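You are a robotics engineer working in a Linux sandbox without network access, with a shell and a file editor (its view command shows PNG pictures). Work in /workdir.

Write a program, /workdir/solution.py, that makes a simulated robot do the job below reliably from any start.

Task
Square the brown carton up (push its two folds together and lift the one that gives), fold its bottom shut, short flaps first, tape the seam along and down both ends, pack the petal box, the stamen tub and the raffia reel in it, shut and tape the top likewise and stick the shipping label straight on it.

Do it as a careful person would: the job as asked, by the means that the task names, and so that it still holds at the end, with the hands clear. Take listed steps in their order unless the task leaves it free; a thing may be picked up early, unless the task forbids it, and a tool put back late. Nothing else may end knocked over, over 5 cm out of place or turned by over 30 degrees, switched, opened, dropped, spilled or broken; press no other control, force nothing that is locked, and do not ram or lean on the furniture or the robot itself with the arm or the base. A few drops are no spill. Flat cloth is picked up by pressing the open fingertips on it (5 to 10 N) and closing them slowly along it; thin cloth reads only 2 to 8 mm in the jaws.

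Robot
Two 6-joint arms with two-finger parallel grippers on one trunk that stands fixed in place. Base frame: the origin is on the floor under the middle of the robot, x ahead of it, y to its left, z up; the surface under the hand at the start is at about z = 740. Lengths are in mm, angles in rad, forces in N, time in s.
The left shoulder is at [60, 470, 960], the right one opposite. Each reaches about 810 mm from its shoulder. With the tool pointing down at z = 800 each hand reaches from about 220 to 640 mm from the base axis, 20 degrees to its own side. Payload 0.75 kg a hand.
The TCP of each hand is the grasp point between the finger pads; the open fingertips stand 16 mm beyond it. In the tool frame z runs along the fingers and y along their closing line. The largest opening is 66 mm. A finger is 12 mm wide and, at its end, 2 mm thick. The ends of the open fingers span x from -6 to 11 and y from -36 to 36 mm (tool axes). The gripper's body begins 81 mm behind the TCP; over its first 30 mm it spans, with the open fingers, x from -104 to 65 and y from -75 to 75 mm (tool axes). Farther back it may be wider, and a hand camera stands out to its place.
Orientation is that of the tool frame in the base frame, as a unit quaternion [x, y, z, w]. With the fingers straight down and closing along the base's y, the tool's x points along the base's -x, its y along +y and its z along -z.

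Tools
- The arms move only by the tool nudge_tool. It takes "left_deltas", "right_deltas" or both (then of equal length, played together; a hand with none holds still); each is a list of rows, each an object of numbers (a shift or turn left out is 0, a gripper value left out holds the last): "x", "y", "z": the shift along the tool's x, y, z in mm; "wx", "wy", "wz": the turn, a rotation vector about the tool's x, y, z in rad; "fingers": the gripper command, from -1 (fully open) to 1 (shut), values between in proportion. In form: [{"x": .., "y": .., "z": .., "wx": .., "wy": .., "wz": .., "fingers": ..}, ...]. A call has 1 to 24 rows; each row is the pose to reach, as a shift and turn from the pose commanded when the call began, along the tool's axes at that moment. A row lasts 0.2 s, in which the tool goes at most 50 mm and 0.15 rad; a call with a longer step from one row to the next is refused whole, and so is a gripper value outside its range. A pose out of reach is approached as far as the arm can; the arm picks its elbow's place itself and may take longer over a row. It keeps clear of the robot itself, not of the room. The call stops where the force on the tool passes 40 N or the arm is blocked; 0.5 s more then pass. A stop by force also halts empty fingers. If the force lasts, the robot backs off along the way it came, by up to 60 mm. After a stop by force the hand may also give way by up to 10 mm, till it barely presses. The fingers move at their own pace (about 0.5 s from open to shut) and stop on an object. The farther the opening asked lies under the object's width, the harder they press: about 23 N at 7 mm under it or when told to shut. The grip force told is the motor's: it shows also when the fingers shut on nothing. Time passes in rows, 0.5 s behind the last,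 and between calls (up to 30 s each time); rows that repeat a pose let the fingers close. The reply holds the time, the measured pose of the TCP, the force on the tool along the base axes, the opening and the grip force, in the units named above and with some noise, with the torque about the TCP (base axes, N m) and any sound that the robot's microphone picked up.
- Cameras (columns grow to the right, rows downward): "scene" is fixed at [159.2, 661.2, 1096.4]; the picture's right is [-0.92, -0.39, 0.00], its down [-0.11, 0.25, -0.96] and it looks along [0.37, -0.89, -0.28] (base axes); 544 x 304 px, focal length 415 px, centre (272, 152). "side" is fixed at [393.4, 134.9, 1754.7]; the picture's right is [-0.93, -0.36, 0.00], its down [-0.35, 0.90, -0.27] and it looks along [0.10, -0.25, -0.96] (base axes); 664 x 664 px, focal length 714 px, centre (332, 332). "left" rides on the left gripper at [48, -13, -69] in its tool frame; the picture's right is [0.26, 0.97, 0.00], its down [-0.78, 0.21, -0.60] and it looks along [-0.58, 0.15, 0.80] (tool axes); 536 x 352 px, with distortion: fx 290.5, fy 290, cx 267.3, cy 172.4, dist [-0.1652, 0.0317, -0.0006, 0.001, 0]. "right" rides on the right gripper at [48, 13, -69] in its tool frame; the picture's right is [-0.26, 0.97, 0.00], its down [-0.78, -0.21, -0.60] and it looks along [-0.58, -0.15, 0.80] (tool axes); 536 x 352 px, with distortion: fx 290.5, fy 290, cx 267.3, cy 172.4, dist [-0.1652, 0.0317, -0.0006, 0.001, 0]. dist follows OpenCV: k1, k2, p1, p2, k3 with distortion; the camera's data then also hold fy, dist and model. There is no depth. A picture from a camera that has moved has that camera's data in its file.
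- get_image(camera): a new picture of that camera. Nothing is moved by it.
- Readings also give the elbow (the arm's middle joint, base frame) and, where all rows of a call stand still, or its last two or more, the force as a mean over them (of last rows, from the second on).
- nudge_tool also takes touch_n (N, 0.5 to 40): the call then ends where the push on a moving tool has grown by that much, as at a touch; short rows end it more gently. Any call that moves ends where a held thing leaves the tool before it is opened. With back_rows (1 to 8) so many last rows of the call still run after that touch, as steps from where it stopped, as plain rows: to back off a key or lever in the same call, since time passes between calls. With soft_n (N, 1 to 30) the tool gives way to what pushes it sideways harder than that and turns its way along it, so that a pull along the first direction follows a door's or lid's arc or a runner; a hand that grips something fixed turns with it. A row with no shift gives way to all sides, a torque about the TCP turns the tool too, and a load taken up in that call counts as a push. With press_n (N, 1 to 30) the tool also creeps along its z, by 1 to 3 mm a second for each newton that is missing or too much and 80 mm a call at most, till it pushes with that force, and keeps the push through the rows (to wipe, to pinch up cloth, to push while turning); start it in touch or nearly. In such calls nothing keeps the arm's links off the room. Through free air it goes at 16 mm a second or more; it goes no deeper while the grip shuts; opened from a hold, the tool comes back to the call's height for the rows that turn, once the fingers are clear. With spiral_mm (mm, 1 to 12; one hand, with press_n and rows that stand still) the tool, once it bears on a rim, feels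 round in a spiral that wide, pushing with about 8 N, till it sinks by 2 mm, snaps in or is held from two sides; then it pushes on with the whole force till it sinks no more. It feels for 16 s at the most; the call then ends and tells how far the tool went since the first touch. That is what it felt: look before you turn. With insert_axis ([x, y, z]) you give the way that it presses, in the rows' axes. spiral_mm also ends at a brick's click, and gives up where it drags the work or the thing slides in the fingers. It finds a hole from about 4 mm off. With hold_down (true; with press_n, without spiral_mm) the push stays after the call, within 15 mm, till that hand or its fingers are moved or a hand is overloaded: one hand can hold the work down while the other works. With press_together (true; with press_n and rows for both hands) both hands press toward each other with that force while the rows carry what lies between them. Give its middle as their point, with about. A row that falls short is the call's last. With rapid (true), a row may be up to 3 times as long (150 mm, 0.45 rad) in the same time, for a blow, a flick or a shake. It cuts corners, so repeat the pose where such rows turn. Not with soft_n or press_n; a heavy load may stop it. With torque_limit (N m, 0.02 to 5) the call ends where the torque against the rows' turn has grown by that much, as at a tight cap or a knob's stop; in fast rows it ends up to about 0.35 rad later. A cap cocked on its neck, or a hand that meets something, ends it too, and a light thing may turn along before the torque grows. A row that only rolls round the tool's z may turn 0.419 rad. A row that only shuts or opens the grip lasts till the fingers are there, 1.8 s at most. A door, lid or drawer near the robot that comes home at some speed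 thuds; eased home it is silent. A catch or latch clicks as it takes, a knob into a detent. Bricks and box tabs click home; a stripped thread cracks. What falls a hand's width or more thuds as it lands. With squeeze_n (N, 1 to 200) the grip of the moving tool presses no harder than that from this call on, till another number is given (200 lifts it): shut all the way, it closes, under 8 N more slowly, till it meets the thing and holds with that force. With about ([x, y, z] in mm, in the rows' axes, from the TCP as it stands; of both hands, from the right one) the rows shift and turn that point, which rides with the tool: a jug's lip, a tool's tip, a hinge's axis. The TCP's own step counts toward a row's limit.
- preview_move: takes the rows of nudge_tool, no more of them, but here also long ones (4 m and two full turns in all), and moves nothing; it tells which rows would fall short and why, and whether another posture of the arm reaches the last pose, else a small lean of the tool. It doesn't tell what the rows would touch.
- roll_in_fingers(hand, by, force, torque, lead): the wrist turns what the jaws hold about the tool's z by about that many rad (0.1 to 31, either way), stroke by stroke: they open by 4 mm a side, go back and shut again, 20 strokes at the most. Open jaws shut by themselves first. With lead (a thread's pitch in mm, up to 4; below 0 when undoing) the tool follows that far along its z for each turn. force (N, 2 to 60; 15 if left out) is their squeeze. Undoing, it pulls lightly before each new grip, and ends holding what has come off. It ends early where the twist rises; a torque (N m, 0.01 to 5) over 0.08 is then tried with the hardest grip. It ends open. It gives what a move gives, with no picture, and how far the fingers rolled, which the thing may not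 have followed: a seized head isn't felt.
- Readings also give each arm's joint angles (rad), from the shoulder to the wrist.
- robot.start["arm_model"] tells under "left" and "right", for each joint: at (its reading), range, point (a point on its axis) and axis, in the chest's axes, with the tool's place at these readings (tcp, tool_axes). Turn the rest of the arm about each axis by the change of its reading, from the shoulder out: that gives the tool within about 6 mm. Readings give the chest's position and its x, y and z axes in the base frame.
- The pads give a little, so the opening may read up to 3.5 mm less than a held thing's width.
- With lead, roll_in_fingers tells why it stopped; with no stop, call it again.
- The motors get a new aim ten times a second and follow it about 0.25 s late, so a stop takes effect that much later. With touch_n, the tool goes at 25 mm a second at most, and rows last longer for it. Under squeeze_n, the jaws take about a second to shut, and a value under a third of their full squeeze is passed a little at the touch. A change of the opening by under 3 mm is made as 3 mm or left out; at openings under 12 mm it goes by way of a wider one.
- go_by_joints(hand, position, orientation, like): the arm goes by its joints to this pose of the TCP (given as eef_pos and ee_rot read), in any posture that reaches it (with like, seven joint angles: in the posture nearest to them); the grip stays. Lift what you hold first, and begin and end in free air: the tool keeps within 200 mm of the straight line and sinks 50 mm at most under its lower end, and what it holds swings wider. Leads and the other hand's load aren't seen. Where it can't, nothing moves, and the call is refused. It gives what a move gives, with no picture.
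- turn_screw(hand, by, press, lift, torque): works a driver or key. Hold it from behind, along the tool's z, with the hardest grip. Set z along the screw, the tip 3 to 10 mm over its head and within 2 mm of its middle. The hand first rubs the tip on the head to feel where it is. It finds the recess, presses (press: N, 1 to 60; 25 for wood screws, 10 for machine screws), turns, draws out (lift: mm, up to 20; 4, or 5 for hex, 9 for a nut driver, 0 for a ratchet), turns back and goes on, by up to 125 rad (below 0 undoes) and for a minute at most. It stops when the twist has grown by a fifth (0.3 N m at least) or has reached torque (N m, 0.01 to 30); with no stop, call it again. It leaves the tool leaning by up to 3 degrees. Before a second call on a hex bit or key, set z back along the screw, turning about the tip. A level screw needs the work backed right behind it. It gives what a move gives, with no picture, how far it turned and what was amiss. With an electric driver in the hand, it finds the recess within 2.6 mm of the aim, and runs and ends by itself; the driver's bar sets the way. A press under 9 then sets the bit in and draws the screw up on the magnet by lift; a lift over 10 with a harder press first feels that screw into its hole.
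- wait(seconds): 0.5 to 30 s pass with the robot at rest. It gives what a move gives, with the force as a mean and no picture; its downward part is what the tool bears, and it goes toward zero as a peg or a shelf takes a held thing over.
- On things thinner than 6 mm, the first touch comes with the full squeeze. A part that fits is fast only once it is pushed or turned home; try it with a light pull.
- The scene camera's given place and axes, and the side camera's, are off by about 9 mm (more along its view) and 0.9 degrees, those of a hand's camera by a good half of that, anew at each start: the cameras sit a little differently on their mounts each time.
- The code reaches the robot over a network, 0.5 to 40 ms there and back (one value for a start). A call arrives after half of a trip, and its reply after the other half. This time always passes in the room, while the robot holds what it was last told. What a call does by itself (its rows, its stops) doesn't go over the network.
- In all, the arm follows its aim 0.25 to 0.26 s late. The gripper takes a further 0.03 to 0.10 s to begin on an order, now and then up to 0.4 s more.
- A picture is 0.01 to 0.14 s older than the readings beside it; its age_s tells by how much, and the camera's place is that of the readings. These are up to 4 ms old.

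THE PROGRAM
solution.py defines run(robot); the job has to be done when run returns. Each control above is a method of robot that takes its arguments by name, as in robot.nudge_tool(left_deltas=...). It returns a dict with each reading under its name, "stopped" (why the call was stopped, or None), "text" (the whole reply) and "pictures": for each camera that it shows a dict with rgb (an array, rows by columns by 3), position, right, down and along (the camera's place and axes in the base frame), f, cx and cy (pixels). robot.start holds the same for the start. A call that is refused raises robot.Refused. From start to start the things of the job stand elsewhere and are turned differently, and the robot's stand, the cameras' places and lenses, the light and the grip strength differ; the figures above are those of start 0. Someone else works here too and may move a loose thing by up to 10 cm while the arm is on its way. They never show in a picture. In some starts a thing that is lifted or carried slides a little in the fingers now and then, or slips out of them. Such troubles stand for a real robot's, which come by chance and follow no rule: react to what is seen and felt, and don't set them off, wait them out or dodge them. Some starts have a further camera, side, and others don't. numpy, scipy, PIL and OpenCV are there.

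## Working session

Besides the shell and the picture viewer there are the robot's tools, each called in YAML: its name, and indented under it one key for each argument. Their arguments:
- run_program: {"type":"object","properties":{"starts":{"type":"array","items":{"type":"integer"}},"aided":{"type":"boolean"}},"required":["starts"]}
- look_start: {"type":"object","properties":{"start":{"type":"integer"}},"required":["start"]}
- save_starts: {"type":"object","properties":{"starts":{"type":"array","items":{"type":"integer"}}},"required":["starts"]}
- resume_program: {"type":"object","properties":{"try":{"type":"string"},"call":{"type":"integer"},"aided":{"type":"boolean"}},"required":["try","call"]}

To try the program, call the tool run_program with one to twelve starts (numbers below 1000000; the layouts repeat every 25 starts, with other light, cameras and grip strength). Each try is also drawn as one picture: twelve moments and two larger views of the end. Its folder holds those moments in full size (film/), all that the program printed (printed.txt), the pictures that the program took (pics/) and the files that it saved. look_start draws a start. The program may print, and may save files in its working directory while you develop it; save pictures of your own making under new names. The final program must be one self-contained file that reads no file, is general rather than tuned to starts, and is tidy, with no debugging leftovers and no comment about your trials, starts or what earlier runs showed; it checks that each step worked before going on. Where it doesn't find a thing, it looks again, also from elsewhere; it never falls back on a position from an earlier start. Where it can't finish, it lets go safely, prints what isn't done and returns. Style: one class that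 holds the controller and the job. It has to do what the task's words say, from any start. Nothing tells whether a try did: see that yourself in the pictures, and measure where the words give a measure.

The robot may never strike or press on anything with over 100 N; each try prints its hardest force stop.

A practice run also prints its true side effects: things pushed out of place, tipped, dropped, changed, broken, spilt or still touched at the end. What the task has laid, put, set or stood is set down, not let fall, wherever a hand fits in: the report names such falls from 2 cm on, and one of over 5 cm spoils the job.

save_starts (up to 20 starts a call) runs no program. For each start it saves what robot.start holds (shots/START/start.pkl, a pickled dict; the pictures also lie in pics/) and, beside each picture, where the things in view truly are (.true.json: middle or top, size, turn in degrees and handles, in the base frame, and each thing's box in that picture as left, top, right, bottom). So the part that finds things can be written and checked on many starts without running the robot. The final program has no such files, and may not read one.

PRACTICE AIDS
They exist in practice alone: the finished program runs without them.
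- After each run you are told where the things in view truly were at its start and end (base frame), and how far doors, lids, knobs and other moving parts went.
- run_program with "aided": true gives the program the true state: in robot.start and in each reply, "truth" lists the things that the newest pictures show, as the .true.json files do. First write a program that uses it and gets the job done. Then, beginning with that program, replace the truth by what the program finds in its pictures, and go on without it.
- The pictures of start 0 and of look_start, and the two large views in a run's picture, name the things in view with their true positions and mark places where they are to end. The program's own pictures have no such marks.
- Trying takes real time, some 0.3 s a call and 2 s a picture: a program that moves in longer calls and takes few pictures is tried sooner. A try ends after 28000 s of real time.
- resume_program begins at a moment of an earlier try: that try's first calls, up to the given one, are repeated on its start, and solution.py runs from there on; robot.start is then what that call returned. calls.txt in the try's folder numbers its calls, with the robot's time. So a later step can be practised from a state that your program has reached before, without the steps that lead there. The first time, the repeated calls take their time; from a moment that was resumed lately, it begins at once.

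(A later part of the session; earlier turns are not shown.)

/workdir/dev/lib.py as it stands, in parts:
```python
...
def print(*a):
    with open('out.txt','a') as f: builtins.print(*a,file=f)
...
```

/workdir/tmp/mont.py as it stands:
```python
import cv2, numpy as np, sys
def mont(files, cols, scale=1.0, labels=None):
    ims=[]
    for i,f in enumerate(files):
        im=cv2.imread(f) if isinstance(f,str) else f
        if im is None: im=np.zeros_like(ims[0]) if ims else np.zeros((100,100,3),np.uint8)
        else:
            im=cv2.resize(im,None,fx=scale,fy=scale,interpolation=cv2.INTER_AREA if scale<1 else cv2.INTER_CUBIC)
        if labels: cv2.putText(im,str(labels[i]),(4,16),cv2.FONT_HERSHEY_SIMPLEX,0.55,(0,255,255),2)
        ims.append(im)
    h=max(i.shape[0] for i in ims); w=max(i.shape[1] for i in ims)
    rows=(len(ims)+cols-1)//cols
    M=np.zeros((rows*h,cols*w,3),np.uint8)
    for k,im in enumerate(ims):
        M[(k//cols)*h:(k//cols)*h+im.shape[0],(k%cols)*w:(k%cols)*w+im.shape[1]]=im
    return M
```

```bash
cd /workdir; ls; ls dev tmp | head -100
```

```text
dev
pics
runs
shots
solution.py
start0
tmp
dev:
e1.py
e10.py
e11.py
e12.py
e13.py
e14.py
e15.py
e16.py
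e17.py
e18.py
e19.py
e2.py
e20.py
e21.py
e22.py
e23.py
e24.py
e25.py
e26.py
e27.py
e28.py
e29.py
e3.py
e30.py
e4.py
e5.py
e6.py
e7.py
e8.py
e9.py
h.py
lib.py
mk.sh
mock.py
v.py
z.py

tmp:
a.png
b.png
err.py
fit.py
fit2.py
fit3.py
fit4.py
fric.py
layouts.pkl
m1.png
m2.png
mont.py
ortho.py
t.py
t1.py
tab.py
```

```bash
cd /workdir; cat dev/lib.py dev/h.py; cat dev/mk.sh
```

```text
import numpy as np, cv2, pickle, json
from scipy.spatial.transform import Rotation as Rot
np.set_printoptions(precision=1, suppress=True, linewidth=170)
A=np.array
import builtins
def print(*a):
    with open('out.txt','a') as f: builtins.print(*a,file=f)
def I(v): return ','.join(str(int(round(x))) for x in v)
def unit(v):
    v=A(v,float); return v/np.linalg.norm(v)
def rv(axis,deg): return Rot.from_rotvec(unit(axis)*np.radians(deg)).as_matrix()
def Rz(d): return rv([0,0,1],d)
def Ry(d): return rv([0,1,0],d)
def Rx(d): return rv([1,0,0],d)
def logR(R): return Rot.from_matrix(R).as_rotvec()
def expR(w): return Rot.from_rotvec(w).as_matrix()
def frame(z,x=None,y=None):
    z=unit(z)
    if x is not None:
        x=unit(A(x,float)-z*np.dot(x,z)); y=np.cross(z,x)
    else:
        y=unit(A(y,float)-z*np.dot(y,z)); x=np.cross(y,z)
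    return np.column_stack([x,y,z])
DOWN=frame([0,0,-1],x=[-1,0,0])
HANDS=('left','right')

BAND=A([4,16,8,2,3,1.5])*1e-3
class Dev:
    def __init__(s,robot):
        s.robot=robot; s.r=robot.start; s.n=0; s.log=[]; s.truth={}
        s.cmd={h:s.pose(h) for h in HANDS}; s.aim=dict(s.cmd)
        s.q={h:joints(s.r,h) for h in HANDS}; s.slack={h:np.zeros(6) for h in HANDS}
        s.grip={h:None for h in HANDS}; s.push={h:np.zeros(3) for h in HANDS}
        s.note(s.r)
    def save(s):
        pickle.dump({k:v for k,v in s.__dict__.items() if k not in('robot','r')}|{'r':{k:v for k,v in s.r.items() if k!='pictures'}},open(f'state{s.n}.pkl','wb'))
    def note(s,r):
        s.r={**s.r,**r}
        for t in r.get('truth',[]): s.truth[t['name']]=t
    def call(s,name,**kw):
        r=getattr(s.robot,name)(**kw); s.n+=1; s.note(r)
        extra=[l for l in r['text'].split('\n') if not l.startswith(('left_','right_','chest','time_s','stops so far','taken')) and 'allow a turn' not in l]
        if extra: print('  TEXT',s.n,[l[:170] for l in extra])
        return r
    def pose(s,h,r=None):
        r=r or s.r
        return A(r[h+'_eef_pos'],float), Rot.from_quat(r[h+'_ee_rot']).as_matrix()
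    def sync(s,h,p,R):
        q=ik(h,p,R,s.q[h])
        s.call('go_by_joints',hand=h,position=[float(v) for v in p],orientation=Rot.from_matrix(R).as_quat().tolist(),like=np.insert(q,2,0).tolist())
        s.cmd[h]=s.aim[h]=(A(p,float),R); s.q[h]=q; s.slack[h]=np.zeros(6); s.show([h])
    def ff(s,h,q,sl): return fk(h,np.clip(q+BAND*sl-sag(h,q)+give(h,q,s.push[h]),LO+0.003,HI-0.003))
    def anchor(s,*hands):
        for h in hands or HANDS:
            s.aim[h]=s.pose(h); q=ik(h,*s.aim[h],joints(s.r,h)); s.q[h]=joints(s.r,h) if q is None else q; s.cmd[h]=s.ff(h,s.q[h],s.slack[h])
    def F(s,h): return A(s.r[h+'_wrist_force'],float)
    def touch(s,dirs,force,step=3,far=45,base=None):
        base=base or {h:-s.F(h)@v for h,v in dirs.items()}; dirs=dict(dirs)
        for k in range(int(far/step)):
            s.move(**{h:(s.aim[h][0]+step*A(v),None) for h,v in dirs.items()},show=False)
            dirs={h:v for h,v in dirs.items() if -s.F(h)@v-base[h]<force}
            if not dirs or s.r['stopped']: break
        s.show(base); return not dirs
    def via(s,h,p,R,flip=None,n=None):
        """waypoints along a straight line in joint space"""
        q0=s.q[h]; q1=ik(h,p,R,q0 if flip is None else A(flip,float))
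        assert q1 is not None and (q1>LO).all() and (q1<HI).all(),('via',h,q1)
        n=n or int(np.abs(q1-q0).max()/0.08)+1
        return [(*fk(h,q0+(q1-q0)*k/n),None,q0+(q1-q0)*k/n) for k in range(1,n+1)]
    def move(s,left=None,right=None,step=35,turn=0.12,show=True,comp=1,**kw):
        ways={h:w for h,w in (('left',left),('right',right)) if w is not None}
        ways={h:([w] if isinstance(w,tuple) else w) for h,w in ways.items()}
        m=max(len(w) for w in ways.values())
        cur={h:dict(aim=s.aim[h],cmd=s.cmd[h],q=s.q[h],slack=s.slack[h],g=s.grip[h]) for h in ways}
        rows=[]
        for i in range(m):
            seg={}; n=1
            for h,W in ways.items():
                w=(W[i] if i<len(W) else (None,None))+(None,None); p,R=cur[h]['aim']
                p1=p if w[0] is None else A(w[0],float); R1=R if w[1] is None else w[1]
                wv=logR(R.T@R1); seg[h]=(p,R,p1,wv,cur[h]['g'] if w[2] is None else w[2],w[3])
                n=max(n,int(np.ceil(max(np.linalg.norm(p1-p)/step,np.linalg.norm(wv)/turn)-1e-9)))
            for k in range(1,n+1):
                new={}; sub=1
                for h in ways:
                    p,R,p1,wv,g,hint=seg[h]; aim=(p+(p1-p)*k/n,R@expR(wv*k/n)); c=cur[h]
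                    q=ik(h,*aim,c['q'] if hint is None else hint)
                    assert q is not None and (q>LO).all() and (q<HI).all(),('reach',h,aim[0],q)
                    sl=np.clip(c['slack']+(q-c['q'])/0.004,-1,1)
                    cmd=s.ff(h,q,sl)
                    new[h]=dict(aim=aim,cmd=cmd,q=q,slack=sl,g=g)
                    sub=max(sub,int(np.ceil(max(np.linalg.norm(cmd[0]-c['cmd'][0])/49,np.linalg.norm(logR(c['cmd'][1].T@cmd[1]))/0.148))))
                for j in range(1,sub):
                    rows.append({h:{**new[h],'cmd':(cur[h]['cmd'][0]+(new[h]['cmd'][0]-cur[h]['cmd'][0])*j/sub,cur[h]['cmd'][1]@expR(logR(cur[h]['cmd'][1].T@new[h]['cmd'][1])*j/sub))} for h in ways})
                rows.append(new); cur=new
        for a in range(0,len(rows),24):
            args={}; part=rows[a:a+24]
            for h in ways:
                p0,R0=s.cmd[h]; L=[]
                for row in part:
                    p,R=row[h]['cmd']
                    o=dict(zip(('x','y','z','wx','wy','wz'),[float(v) for v in (*(R0.T@(p-p0)),*logR(R0.T@R))]))
                    if row[h]['g'] is not None: o['fingers']=float(row[h]['g'])
                    L.append(o)
                args[h+'_deltas']=L
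            r=s.call('nudge_tool',**args,**kw)
            for h in ways:
                c=part[-1][h]; s.cmd[h]=c['cmd']; s.aim[h]=c['aim']; s.q[h]=c['q']; s.slack[h]=c['slack']; s.grip[h]=c['g']
                s.log.append(dict(h=h,q=c['q'],slack=c['slack'],qm=joints(r,h),F=r[h+'_wrist_force'],ok=not r['stopped'],comp=comp))
            if r['stopped'] or 'out of reach' in r['text']:
                for h in ways: s.slack[h]=np.zeros(6); s.anchor(h)
                break
        s.save()
        if show: s.show(ways)
        return s.r
    def show(s,hands=HANDS):
        for h in hands:
            p,R=s.pose(h); pc,Rc=s.aim[h]
            print(f"[{s.n}] {h[0]} p={I(p)} e={I(p-pc)} F={I(s.r[h+'_wrist_force'])}"+(f" w={s.r[h+'_gripper_width']} g={s.r[h+'_gripper_force']:.0f}" if s.r[h+'_gripper_force']>1 else ''))
    def look(s,cam,name=None):
        r=s.call('get_image',camera=cam); s.save()
        pic=r['pictures'][cam]
        if name:
            cv2.imwrite(f'{name}.png',pic['rgb'][:,:,::-1])
            pickle.dump(dict(pic=pic,r={k:v for k,v in s.r.items() if k!='pictures'}),open(f'{name}.pkl','wb'))
        return pic
    def angles(s):
        g=lambda n:(f"{s.truth['brown carton '+n]['now']:.0f}" if 'brown carton '+n in s.truth else '?')
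        t=s.truth.get('brown carton')
        print('    wall',g('left wall'),'bot FBLR',*[g(k+' bottom flap') for k in ('front','back','left','right')],'top',*[g(k+' top flap') for k in ('front','back','left','right')],t and (I(t['centre']),t['yaw'],t.get('tilt')))
    def camto(s,h,target,dist,along,roll=0):
        """tool pose that puts the hand camera at dist from target, looking along `along`"""
        sg=1 if h=='left' else -1
        ca=unit([-0.58,0.15*sg,0.80]); cp=A([48,-13*sg,-69.])
        return ca,cp

SH={'left':A([60,470,960.]),'right':A([60,-470,960.])}
LO=A([-3.054,-1.815,0.035,-3.054,-1.8326,-3.054]); HI=A([3.054,1.2217,3.1067,3.054,2.199,3.054])
UP=np.hypot(300,59.55); UA=np.arctan2(59.55,300); TL=199.7
def _R(ax,a):
    c,s=np.cos(a),np.sin(a)
    return A([[1,0,0],[0,c,-s],[0,s,c]]) if ax==0 else A([[c,0,s],[0,1,0],[-s,0,c]]) if ax==1 else A([[c,-s,0],[s,c,0],[0,0,1]])
T0=A([[0,0,1.],[0,1,0],[-1,0,0]])
def fk(h,q,full=False):
    sg=-1 if h=='left' else 1
    R=_R(2,sg*q[0])@_R(1,q[1]); e=SH[h]+R@A([59.55,0,300])
    R=R@_R(1,q[2]-np.pi/2); w=e+R@A([300,0,0])
    R=R@_R(0,sg*q[3])@_R(1,q[4])@_R(0,sg*q[5])
    p=w+R[:,0]*TL
    return (p,R@T0,e,w) if full else (p,R@T0)
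def ik(h,p,R,near=None):
    sg=-1 if h=='left' else 1
    d=A(p,float)-R[:,2]*TL-SH[h]; r=np.hypot(d[0],d[1]); D=np.hypot(r,d[2])
    if D>UP+300 or D<50: return None
    yaw=np.arctan2(d[1],d[0])
    a=np.arccos((UP**2+D*D-9e4)/(2*UP*D)); b=np.arccos((9e4+D*D-UP**2)/(600*D)); el=np.arctan2(d[2],r)
    q1=np.pi/2-(el+a)-UA; pitch=b-el; q2=pitch+np.pi/2-q1
    M=(_R(2,yaw)@_R(1,pitch)).T@R@T0.T
    out=[]
    for f in (1,-1):
        q4=f*np.arccos(np.clip(M[0,0],-1,1))
        q3=np.arctan2(f*M[1,0],-f*M[2,0]); q5=np.arctan2(f*M[0,1],f*M[0,2])
        out.append(A([sg*yaw,q1,q2,sg*q3,q4,sg*q5]))
    if near is None: return out[0]
    return min(out,key=lambda q:np.abs(q-near).sum())
def joints(r,h): return np.delete(A(r[h+'_joint angles'],float),2)
def tool(az,tilt,roll=0):
    """fingers lean from straight down by tilt toward azimuth az; roll about the tool's z"""
    return Rz(az)@Ry(-tilt)@DOWN@Rz(roll)

def resume(robot,run,n):
    d=Dev.__new__(Dev); d.__dict__.update(pickle.load(open(f'/workdir/runs/{run}/state{n}.pkl','rb'))); d.robot=robot
    if not hasattr(d,'push'): d.push={h:np.zeros(3) for h in HANDS}
    return d

CAMP={'left':A([48,-13,-69.]),'right':A([48,13,-69.])}
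CAMR={'left':frame([-0.5767,0.1545,0.8022],x=[0.2588,0.9659,0]),'right':frame([-0.5767,-0.1545,0.8022],x=[-0.2588,0.9659,0])}
def cam_at(h,pos,R): return (A(pos,float)-R@CAMP[h],R)

def sag(h,q,load=0):
    """how far the joints rest from their command under the arm's weight and a load (N) at the TCP"""
    p,R,e,w=fk(h,q,True); sg=-1 if h=='left' else 1
    R0=_R(2,sg*q[0]); R2=R0@_R(1,q[1]+q[2]-np.pi/2); R3=R2@_R(0,sg*q[3])
    ms=[(7.8,(SH[h]+e)/2),(7.4,(e+w)/2),(7.8,w+R[:,2]*90)]
    t=lambda o,a,M:sum(np.cross(c-o,[0,0,-m*1e-3])@a for m,c in M)
    own=A([0,t(SH[h],R0[:,1],ms),t(e,R0[:,1],ms[1:]),t(w,sg*R2[:,0],ms[2:]),t(w,R3[:,1],ms[2:]),0])
    L=[(load,p)]
    ext=A([0,t(SH[h],R0[:,1],L),t(e,R0[:,1],L),t(w,sg*R2[:,0],L),t(w,R3[:,1],L),0])
    return (own*[0,3.6,1.9,15,13,0]+ext*[0,5,5,25,25,0])*1e-3

KP=A([165,320,350,90,170,15.])
def axes(h,q):
    p,R,e,w=fk(h,q,True); sg=-1 if h=='left' else 1
    R0=_R(2,sg*q[0]); R2=R0@_R(1,q[1]+q[2]-np.pi/2); R3=R2@_R(0,sg*q[3])
    return p,[(SH[h],A([0,0,sg])),(SH[h],R0[:,1]),(e,R0[:,1]),(w,sg*R2[:,0]),(w,R3[:,1]),(w,sg*R[:,2])]
def give(h,q,F):
    p,ax=axes(h,q)
    return A([np.cross(p-o,F)@a for o,a in ax])*1e-3/KP
S=lambda a:np.sin(np.radians(a)); K=lambda a:np.cos(np.radians(a)); tip=A([0,0,16.])
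def boxframe(d):
    d.look('scene'); t=d.truth['brown carton']; C=Rz(t['yaw']+90); w=d.truth['brown carton left wall']['now']
    return A([*t['centre'][:2],927.])+C@A([83.5*S(w),-83.5*K(w),0]),C,t['yaw']+90
def gunpose(d,h='right'):
    """roller centre and gun axes in the tool frame, from truth"""
    t=d.truth['red tape gun']; p,R=d.pose(h); v=R.T@(A(t['centre'])-t['handles'][0])
    gy=A([0,np.sign(v[1]),0.]); gx=unit(v*[1,0,1]); G=np.column_stack([gx,gy,np.cross(gx,gy)])
    hp=R.T@(A(t['handles'][0])-p); rol=hp+236*gx-32.5*gy
    print('   gun: handle in tool',I(hp),'v',I(v),'angle',round(np.degrees(np.arctan2(-gx[0],gx[2]))),'roller',I(p+R@rol),[k for k in d.truth if 'tape' in k and 'gun' not in k] or '')
    return rol,G
#!/bin/bash
cat /workdir/dev/lib.py "$@" > /workdir/solution.py
```

View /workdir/start0/pics/000_side.png

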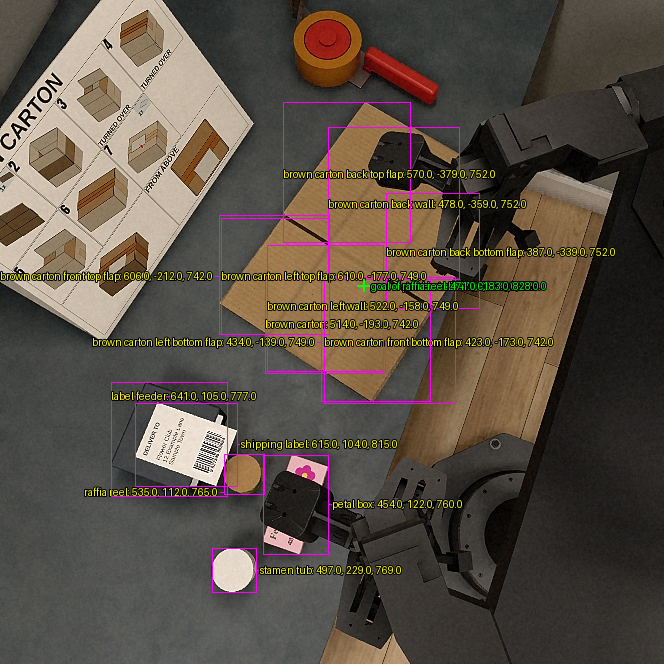

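```bash
cd /workdir; cat tmp/err.py | head -70; cat dev/e30.py; cat dev/mock.py; cat dev/v.py; cat tmp/ortho.py; ls runs | tail -8; ls runs/048_start9 | head -20; ls shots/3 shots/3/pics
```

```text
exec(open('dev/lib.py').read()); import builtins; print=builtins.print
from scipy.optimize import least_squares
def torq(h,q):
    p,R,e,w=fk(h,q,True); _,ax=axes(h,q)
    ms=[(7.8,(SH[h]+e)/2),(7.4,(e+w)/2),(7.8,w+R[:,2]*90-R[:,0]*8)]
    return A([sum(np.cross(c-o,[0,0,-m*1e-3])@a for m,c in ms[(0,0,1,2,2,2)[j]:]) for j,(o,a) in enumerate(ax)])
for run in ('048_start22','048_start47','048_start9'):
    D=pickle.load(open(f'runs/{run}/D.pkl','rb')); h='left'
    print(run)
    if run.endswith('22'):
      for r in D[:14]:
        p,R=fk(h,r['q']); print(I(np.degrees(r['q'])),'|',I(R.T@(A(r['t']['centre'])-p)),'|',r['t']['tilt'],round(np.degrees(np.arccos(-R[2,2]))),r['t']['yaw'],round(np.degrees(np.arctan2(R[1,0],R[0,0]))),r['w'])
    T=A([torq(h,r['q']) for r in D])
    def res(x,m):
        out=[]
        for k,(r,t) in enumerate(zip(D,T)):
            q=r['q']+x[:6]*1e-3+(x[9:15]*1e-3*t if 'f' in m else 0)+(x[15:21]*1e-3*np.tanh(t/0.05) if 'b' in m else 0)+(x[21:27]*1e-3*r['slack'] if 's' in m else 0)
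            p,R=fk(h,q); out.append(p+R@(x[6:9]+x[27:30]*k/50)+(x[30:33] if 'o' in m else 0)-r['t']['centre'])
        return np.r_[np.ravel(out),x[:6]*0.01,x[9:27]*0.01,x[27:]*0.05]
    for m in ('','f','fb','fbs','fbso'):
        s=least_squares(res,np.zeros(33),args=(m,)); e=s.fun[:3*len(D)].reshape(-1,3)
        print(m.ljust(5),'rms',e.std(0),'off',s.x[:6],'g',s.x[6:9],'flex',s.x[9:15],'bl',s.x[15:21],'sl',s.x[21:27],'drift',s.x[27:30],'o',s.x[30:])
def run(robot):
    d=Dev(robot); rng=np.random.default_rng(1)
    d.sync('right',[300,-500,1050],DOWN)
    t=d.truth['petal box']; a=(t['yaw']+45+90)%180-90-45; R=tool(a,0); g=A([*t['centre'][:2],768.])
    d.sync('left',g+[0,0,130],R); d.anchor('left'); d.look('left'); g[:2]=d.truth['petal box']['centre'][:2]
    d.move(left=[(g+[0,0,60],R,-1),(g,R)],step=15); d.move(left=[(None,None,1)]*3); D=[]
    def rec():
        d.look('left'); D.append(dict(q=joints(d.r,'left'),t=dict(d.truth['petal box']),slack=d.slack['left'].copy(),w=d.r['left_gripper_width']))
    d.move(left=(g+[0,0,20],R)); rec(); d.move(left=(g+[0,0,220],R)); rec()
    while len(D)<50:
        p=rng.uniform([280,-100,930],[520,330,1080]); R=tool(rng.uniform(-110,20),rng.uniform(0,70),rng.uniform(-150,150))
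        q=ik('left',p,R,[0,0,1,0,1,0])
        if q is None or not((q>LO+0.15).all() and (q<HI-0.15).all()) or q[2]<0.4 or abs(q[3])>1.9 or q[4]<0.1: continue
        W=d.via('left',p,R,q)
        if min(w[0][2] for w in W)<915 or max(w[0][0] for w in W)>540: continue
        d.move(left=W,show=False); rec()
    pickle.dump(D,open('D.pkl','wb'))
"""kinematic dry run of solution.py: mock.py start | mock.py run call"""
import sys,os,pickle,glob,runpy,traceback,numpy as np
from scipy.spatial.transform import Rotation as Rot
sys.path.insert(0,'/workdir/dev')
import lib
from lib import fk,ik,joints,HANDS,A,expR,sag
class Mock:
    class Refused(Exception): pass
    def __init__(s,r,truth):
        s.r={k:v for k,v in r.items() if k!='pictures'}; s.start={**r,'truth':truth}; s.truth=truth
        s.q={h:joints(r,h) for h in HANDS}; s.cmd={h:fk(h,s.q[h]-sag(h,s.q[h])) for h in HANDS}
    def reply(s):
        r=dict(s.r); r.update(stopped=None,text='',pictures={},truth=s.truth)
        for h in HANDS:
            q=ik(h,*s.cmd[h],s.q[h])
            if q is not None: s.q[h]=q+sag(h,q)
            p,R=fk(h,s.q[h]); r[h+'_eef_pos']=p.tolist(); r[h+'_ee_rot']=Rot.from_matrix(R).as_quat().tolist(); r[h+'_joint angles']=np.insert(s.q[h],2,0).tolist()
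            r[h+'_wrist_force']=[0,0,max(0,3*(760-p[2]))]
        return r
    def nudge_tool(s,**kw):
        for h in HANDS:
            rows=kw.get(h+'_deltas')
            if not rows: continue
            assert len(rows)<=24
            p,R=s.cmd[h]
            for o in rows:
                s.cmd[h]=(p+R@A([o.get(k,0) for k in 'xyz']),R@expR([o.get(k,0) for k in('wx','wy','wz')]))
                q=ik(h,*s.cmd[h],s.q[h]); s.q[h]=s.q[h] if q is None else q
        return s.reply()
    def go_by_joints(s,hand,position,orientation,like=None):
        s.cmd[hand]=(A(position),Rot.from_quat(orientation).as_matrix()); s.q[hand]=np.delete(A(like),2); return s.reply()
    def wait(s,seconds): return s.reply()
    def get_image(s,camera): return dict(text='',stopped=None,pictures={camera:dict(rgb=np.zeros((8,8,3),np.uint8))})
if len(sys.argv)==2:
    r=pickle.load(open(f'/workdir/shots/{sys.argv[1]}/start.pkl','rb')); truth=list(pickle.load(open('/workdir/tmp/layouts.pkl','rb'))[int(sys.argv[1])%25].values())
else:
    st=pickle.load(open(glob.glob(f'/workdir/runs/{sys.argv[1]}*/state{sys.argv[2]}.pkl')[0],'rb')); r=st['r']; truth=list(st['truth'].values())
os.makedirs('/tmp/mock',exist_ok=True); os.chdir('/tmp/mock'); open('out.txt','w').close()
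try: runpy.run_path('/workdir/solution.py')['run'](Mock(r,truth)); print('mock ok')
except Exception: print(''.join(traceback.format_exc().splitlines(True)[-9:]))
if os.environ.get('V'): print(open('out.txt').read())
#!/usr/bin/env python3
"""v.py [run] pattern cols scale : montage of saved pictures of the last run"""
import sys,glob,os,re; sys.path.insert(0,'/workdir/tmp')
from mont import *
a=sys.argv[1:]
run=a.pop(0) if a[0].startswith('runs/') else sorted(glob.glob('/workdir/runs/*'),key=os.path.getmtime)[-1]
fs=[]
for pat in a[0].split(','):
    fs+=sorted(glob.glob(f'{run}/{pat}.png'),key=lambda f:[int(x) if x.isdigit() else x for x in re.split(r'(\d+)',f)])
g=float(a[3]) if len(a)>3 else 0.75
ims=[(255*(cv2.imread(f)/255.)**g).astype(np.uint8) for f in fs]
ims=[cv2.resize(i,None,fx=352/i.shape[0],fy=352/i.shape[0],interpolation=cv2.INTER_AREA) if i.shape[0]>400 and len(set(j.shape for j in ims))>1 else i for i in ims]
cv2.imwrite('/workdir/tmp/a.png',mont(ims,int(a[1]),float(a[2]),[os.path.basename(f)[:-4] for f in fs]))
print(run,len(fs))

if os.path.exists(run+'/out.txt') and not os.environ.get('Q'): print(open(run+'/out.txt').read())
import numpy as np, cv2, pickle
def project(pic,P):
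    P=np.asarray(P,float); d=P-pic['position']
    z=d@pic['along']; x=d@pic['right']/z; y=d@pic['down']/z
    ok=z>1
    if 'dist' in pic:
        k1,k2,p1,p2,k3=pic['dist']; r2=x*x+y*y; ok&=r2<2.2
        g=1+k1*r2+k2*r2**2+k3*r2**3
        x,y=x*g+2*p1*x*y+p2*(r2+2*x*x), y*g+p1*(r2+2*y*y)+2*p2*x*y
    u=pic['f']*x+pic['cx']; v=pic.get('fy',pic['f'])*y+pic['cy']
    return np.stack([np.where(ok,u,-1e4),np.where(ok,v,-1e4)],-1)
def ortho(pic,z,x0=150,x1=850,y0=-750,y1=450,mm=2.0,grid=100):
    xs=np.arange(x1,x0,-mm); ys=np.arange(y1,y0,-mm)
    X,Y=np.meshgrid(xs,ys,indexing='ij')
    uv=project(pic,np.stack([X,Y,np.full_like(X,z)],-1)).astype(np.float32)-0.5
    im=cv2.remap(pic['rgb'][:,:,::-1],uv[...,0],uv[...,1],cv2.INTER_CUBIC)
    if grid:
        o=im.copy()
        for x in range(int(np.ceil(x0/grid))*grid,int(x1),grid):
            r=int(round((x1-x)/mm)); cv2.line(o,(0,r),(im.shape[1],r),(255,255,0),1); cv2.putText(im,str(x),(0,r-2),0,0.35,(0,255,255));cv2.putText(o,str(x),(0,r-2),0,0.35,(0,255,255))
        for y in range(int(np.ceil(y0/grid))*grid,int(y1),grid):
            c=int(round((y1-y)/mm)); cv2.line(o,(c,0),(c,im.shape[0]),(255,255,0),1); cv2.putText(im,str(y),(c+1,10),0,0.35,(0,255,255));cv2.putText(o,str(y),(c+1,10),0,0.35,(0,255,255))
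        im=cv2.addWeighted(im,0.75,o,0.25,0)
    return im
043_start9
044_start9
045_start9
046_start9
047_start9
048_start22
048_start47
048_start9
D.pkl
calls.txt
film
film.png
out.txt
pics
printed.txt
solution.py
state101.pkl
state102.pkl
state105.pkl
state106.pkl
state109.pkl
state11.pkl
state110.pkl
state111.pkl
state112.pkl
state114.pkl
state115.pkl
state116.pkl
shots/3:
pics
start.pkl

shots/3/pics:
000_left.json
000_left.png
000_left.true.json
000_right.json
000_right.png
000_right.true.json
000_scene.json
000_scene.png
000_scene.true.json
000_side.json
000_side.png
000_side.true.json
```

```bash
cd /workdir; python3 -c "
import cv2,scipy,numpy,sys; print(cv2.__version__,scipy.__version__,numpy.__version__,sys.version, hasattr(cv2,'SIFT_create'))
import pickle
L=pickle.load(open('tmp/layouts.pkl','rb'))
print(L[0].keys())
for k,v in L[0].items(): print(k,{a:b for a,b in v.items() if a not in('name','box')})
r=pickle.load(open('shots/3/start.pkl','rb')); print(r.keys()); print({k:v for k,v in r['pictures']['left'].items() if k!='rgb'}); print(r['text'][:1500])
"; python3 - <<'E'
import sys; sys.path.insert(0,'/workdir/tmp')
from mont import *
ims=[cv2.imread(f'/workdir/shots/{s}/pics/000_{h}.png') for s in (1,5,12,18) for h in ('left','right')]
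cv2.imwrite('/workdir/tmp/a.png',mont(ims,2,1.0,[str(i) for i in range(8)]))
E
```

```text
4.12.0 1.16.1 2.3.5 3.13.15 (main, Aug  5 2026, 12:25:43) [GCC 15.3.0] True
dict_keys(['brown carton', 'petal box', 'brown carton inside', 'stamen tub', 'raffia reel', 'shipping label', 'brown carton front bottom flap', 'brown carton left bottom flap', 'brown carton back bottom flap', 'brown carton left wall', 'brown carton right bottom flap', 'brown carton back wall', 'brown carton left top flap', 'brown carton front top flap', 'brown carton back top flap', 'label feeder'])
brown carton {'centre': [514.0, -193.0, 742.0], 'size': [240.0, 101.0, 4.0], 'yaw': -102.0, 'tilt': 0, 'foot_top_z': [740.0, 743.0]}
petal box {'centre': [454.0, 122.0, 760.0], 'size': [120.0, 52.0, 40.0], 'yaw': -87.0, 'tilt': 0, 'foot_top_z': [740.0, 780.0]}
brown carton inside {'top': [471.0, -183.0, 828.0], 'size': [228.0, 158.0], 'yaw': -102.0}
stamen tub {'centre': [497.0, 229.0, 769.0], 'size': [53.0, 53.0, 58.0], 'yaw': -86.0, 'tilt': 0, 'foot_top_z': [740.0, 798.0]}
raffia reel {'centre': [535.0, 112.0, 765.0], 'size': [48.0, 48.0, 51.0], 'yaw': -92.0, 'tilt': 0, 'foot_top_z': [740.0, 791.0]}
shipping label {'centre': [615.0, 104.0, 815.0], 'size': [76.0, 114.0, 0.0], 'yaw': -88.0, 'tilt': 0, 'foot_top_z': [814.0, 816.0]}
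brown carton front bottom flap {'centre': [423.0, -173.0, 742.0], 'handles': [[397.0, -127.0, 742.0]], 'moves': 'turns', 'axis': [0.21, 0.98, 0.0], 'pivot': [465.0, -182.0, 742.0], 'now': 0.0, 'shut_open': [90.0, 0.0]}
brown carton left bottom flap {'centre': [434.0, -139.0, 749.0], 'handles': [[394.0, -159.0, 750.0]], 'moves': 'turns', 'axis': [-0.21, -0.98, 0.03], 'pivot': [476.0, -148.0, 749.0], 'now': 0.0, 'shut_open': [90.0, 0.0]}
brown carton back bottom flap {'centre': [387.0, -339.0, 752.0], 'handles': [[345.0, -370.0, 752.0]], 'moves': 'turns', 'axis': [-0.21, -0.98, 0.0], 'pivot': [429.0, -348.0, 752.0], 'now': 0.0, 'shut_open': [90.0, 0.0]}
brown carton left wall {'centre': [522.0, -158.0, 749.0], 'moves': 'turns', 'axis': [-0.98, 0.21, 0.0], 'pivot': [504.0, -241.0, 750.0], 'now': 2.0, 'shut_open': [90.0, 0.0]}
brown carton right bottom flap {'centre': [383.0, -374.0, 745.0], 'handles': [[355.0, -340.0, 744.0]], 'moves': 'turns', 'axis': [0.21, 0.98, -0.03], 'pivot': [425.0, -383.0, 745.0], 'now': -0.0, 'shut_open': [90.0, 0.0]}
brown carton back wall {'centre': [478.0, -359.0, 752.0], 'moves': 'turns', 'axis': [-0.98, 0.21, 0.0], 'pivot': [453.0, -476.0, 750.0], 'now': 178.0, 'shut_open': [90.0, 0.0]}
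brown carton left top flap {'centre': [610.0, -177.0, 749.0], 'handles': [[644.0, -185.0, 749.0]], 'moves': 'turns', 'axis': [0.21, 0.98, -0.03], 'pivot': [567.0, -168.0, 749.0], 'now': 0.0, 'shut_open': [90.0, 0.0]}
brown carton front top flap {'centre': [606.0, -212.0, 742.0], 'handles': [[640.0, -220.0, 742.0]], 'moves': 'turns', 'axis': [-0.21, -0.98, 0.0], 'pivot': [564.0, -203.0, 742.0], 'now': 0.0, 'shut_open': [90.0, 0.0]}
brown carton back top flap {'centre': [570.0, -379.0, 752.0], 'handles': [[604.0, -386.0, 752.0]], 'moves': 'turns', 'axis': [0.21, 0.98, 0.0], 'pivot': [528.0, -369.0, 752.0], 'now': 0.0, 'shut_open': [90.0, 0.0]}
label feeder {'centre': [641.0, 105.0, 777.0], 'size': [120.0, 118.0, 75.0], 'yaw': -88.0, 'tilt': 0, 'foot_top_z': [740.0, 815.0]}
dict_keys(['stopped', 'text', 'time_s', 'left_eef_pos', 'left_ee_rot', 'left_wrist_force', 'left_ft_torque', 'left_gripper_width', 'left_gripper_force', 'left_joint angles', 'left_elbow', 'right_eef_pos', 'right_ee_rot', 'right_wrist_force', 'right_ft_torque', 'right_gripper_width', 'right_gripper_force', 'right_joint angles', 'right_elbow', 'chest position', 'chest axes', 'pictures', 'arm_model'])
{'position': array([ 276.9,  128.7, 1118.8]), 'right': array([-0.255 ,  0.9669,  0.0095]), 'down': array([0.7813, 0.2002, 0.5911]), 'along': array([ 0.5697,  0.1581, -0.8065]), 'f': 290.5, 'cx': 267.3, 'cy': 172.4, 'fy': 290.0, 'dist': array([-0.1652,  0.0317, -0.0006,  0.001 ,  0.    ]), 'model': 'radial', 'age_s': 0.049}
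time_s: 0.0
left_eef_pos: [324.5, 141.9, 1049.2]
left_ee_rot: [0.0, 1.0, 0.004, -0.004]
left_wrist_force: [0.3, -0.3, 0.9]
left_ft_torque: [0.0, 0.02, 0.02]
left_gripper_width: 66.0
left_gripper_force: 0.0
left_joint angles: [0.892, 0.222, 0.0, 1.316, 0.002, 1.616, 0.89]
left_elbow: [138.0, 373.1, 1239.0]
right_eef_pos: [415.1, -239.3, 1018.6]
right_ee_rot: [-0.001, 1.0, -0.003, -0.005]
right_wrist_force: [-0.2, 0.7, 0.3]
right_ft_torque: [0.0, 0.02, 0.01]
right_gripper_width: 66.0
right_gripper_force: 0.1
right_joint angles: [0.576, 0.23, 0.0, 1.407, 0.0, 1.517, 0.574]
right_elbow: [166.1, -401.0, 1238.3]
chest position: [-0.1, -0.1, 960.0]
chest axes: [[1.0, 0.0, 0.0], [0.0, 1.0, 0.0], [0.0, 0.0, 1.0]]
```

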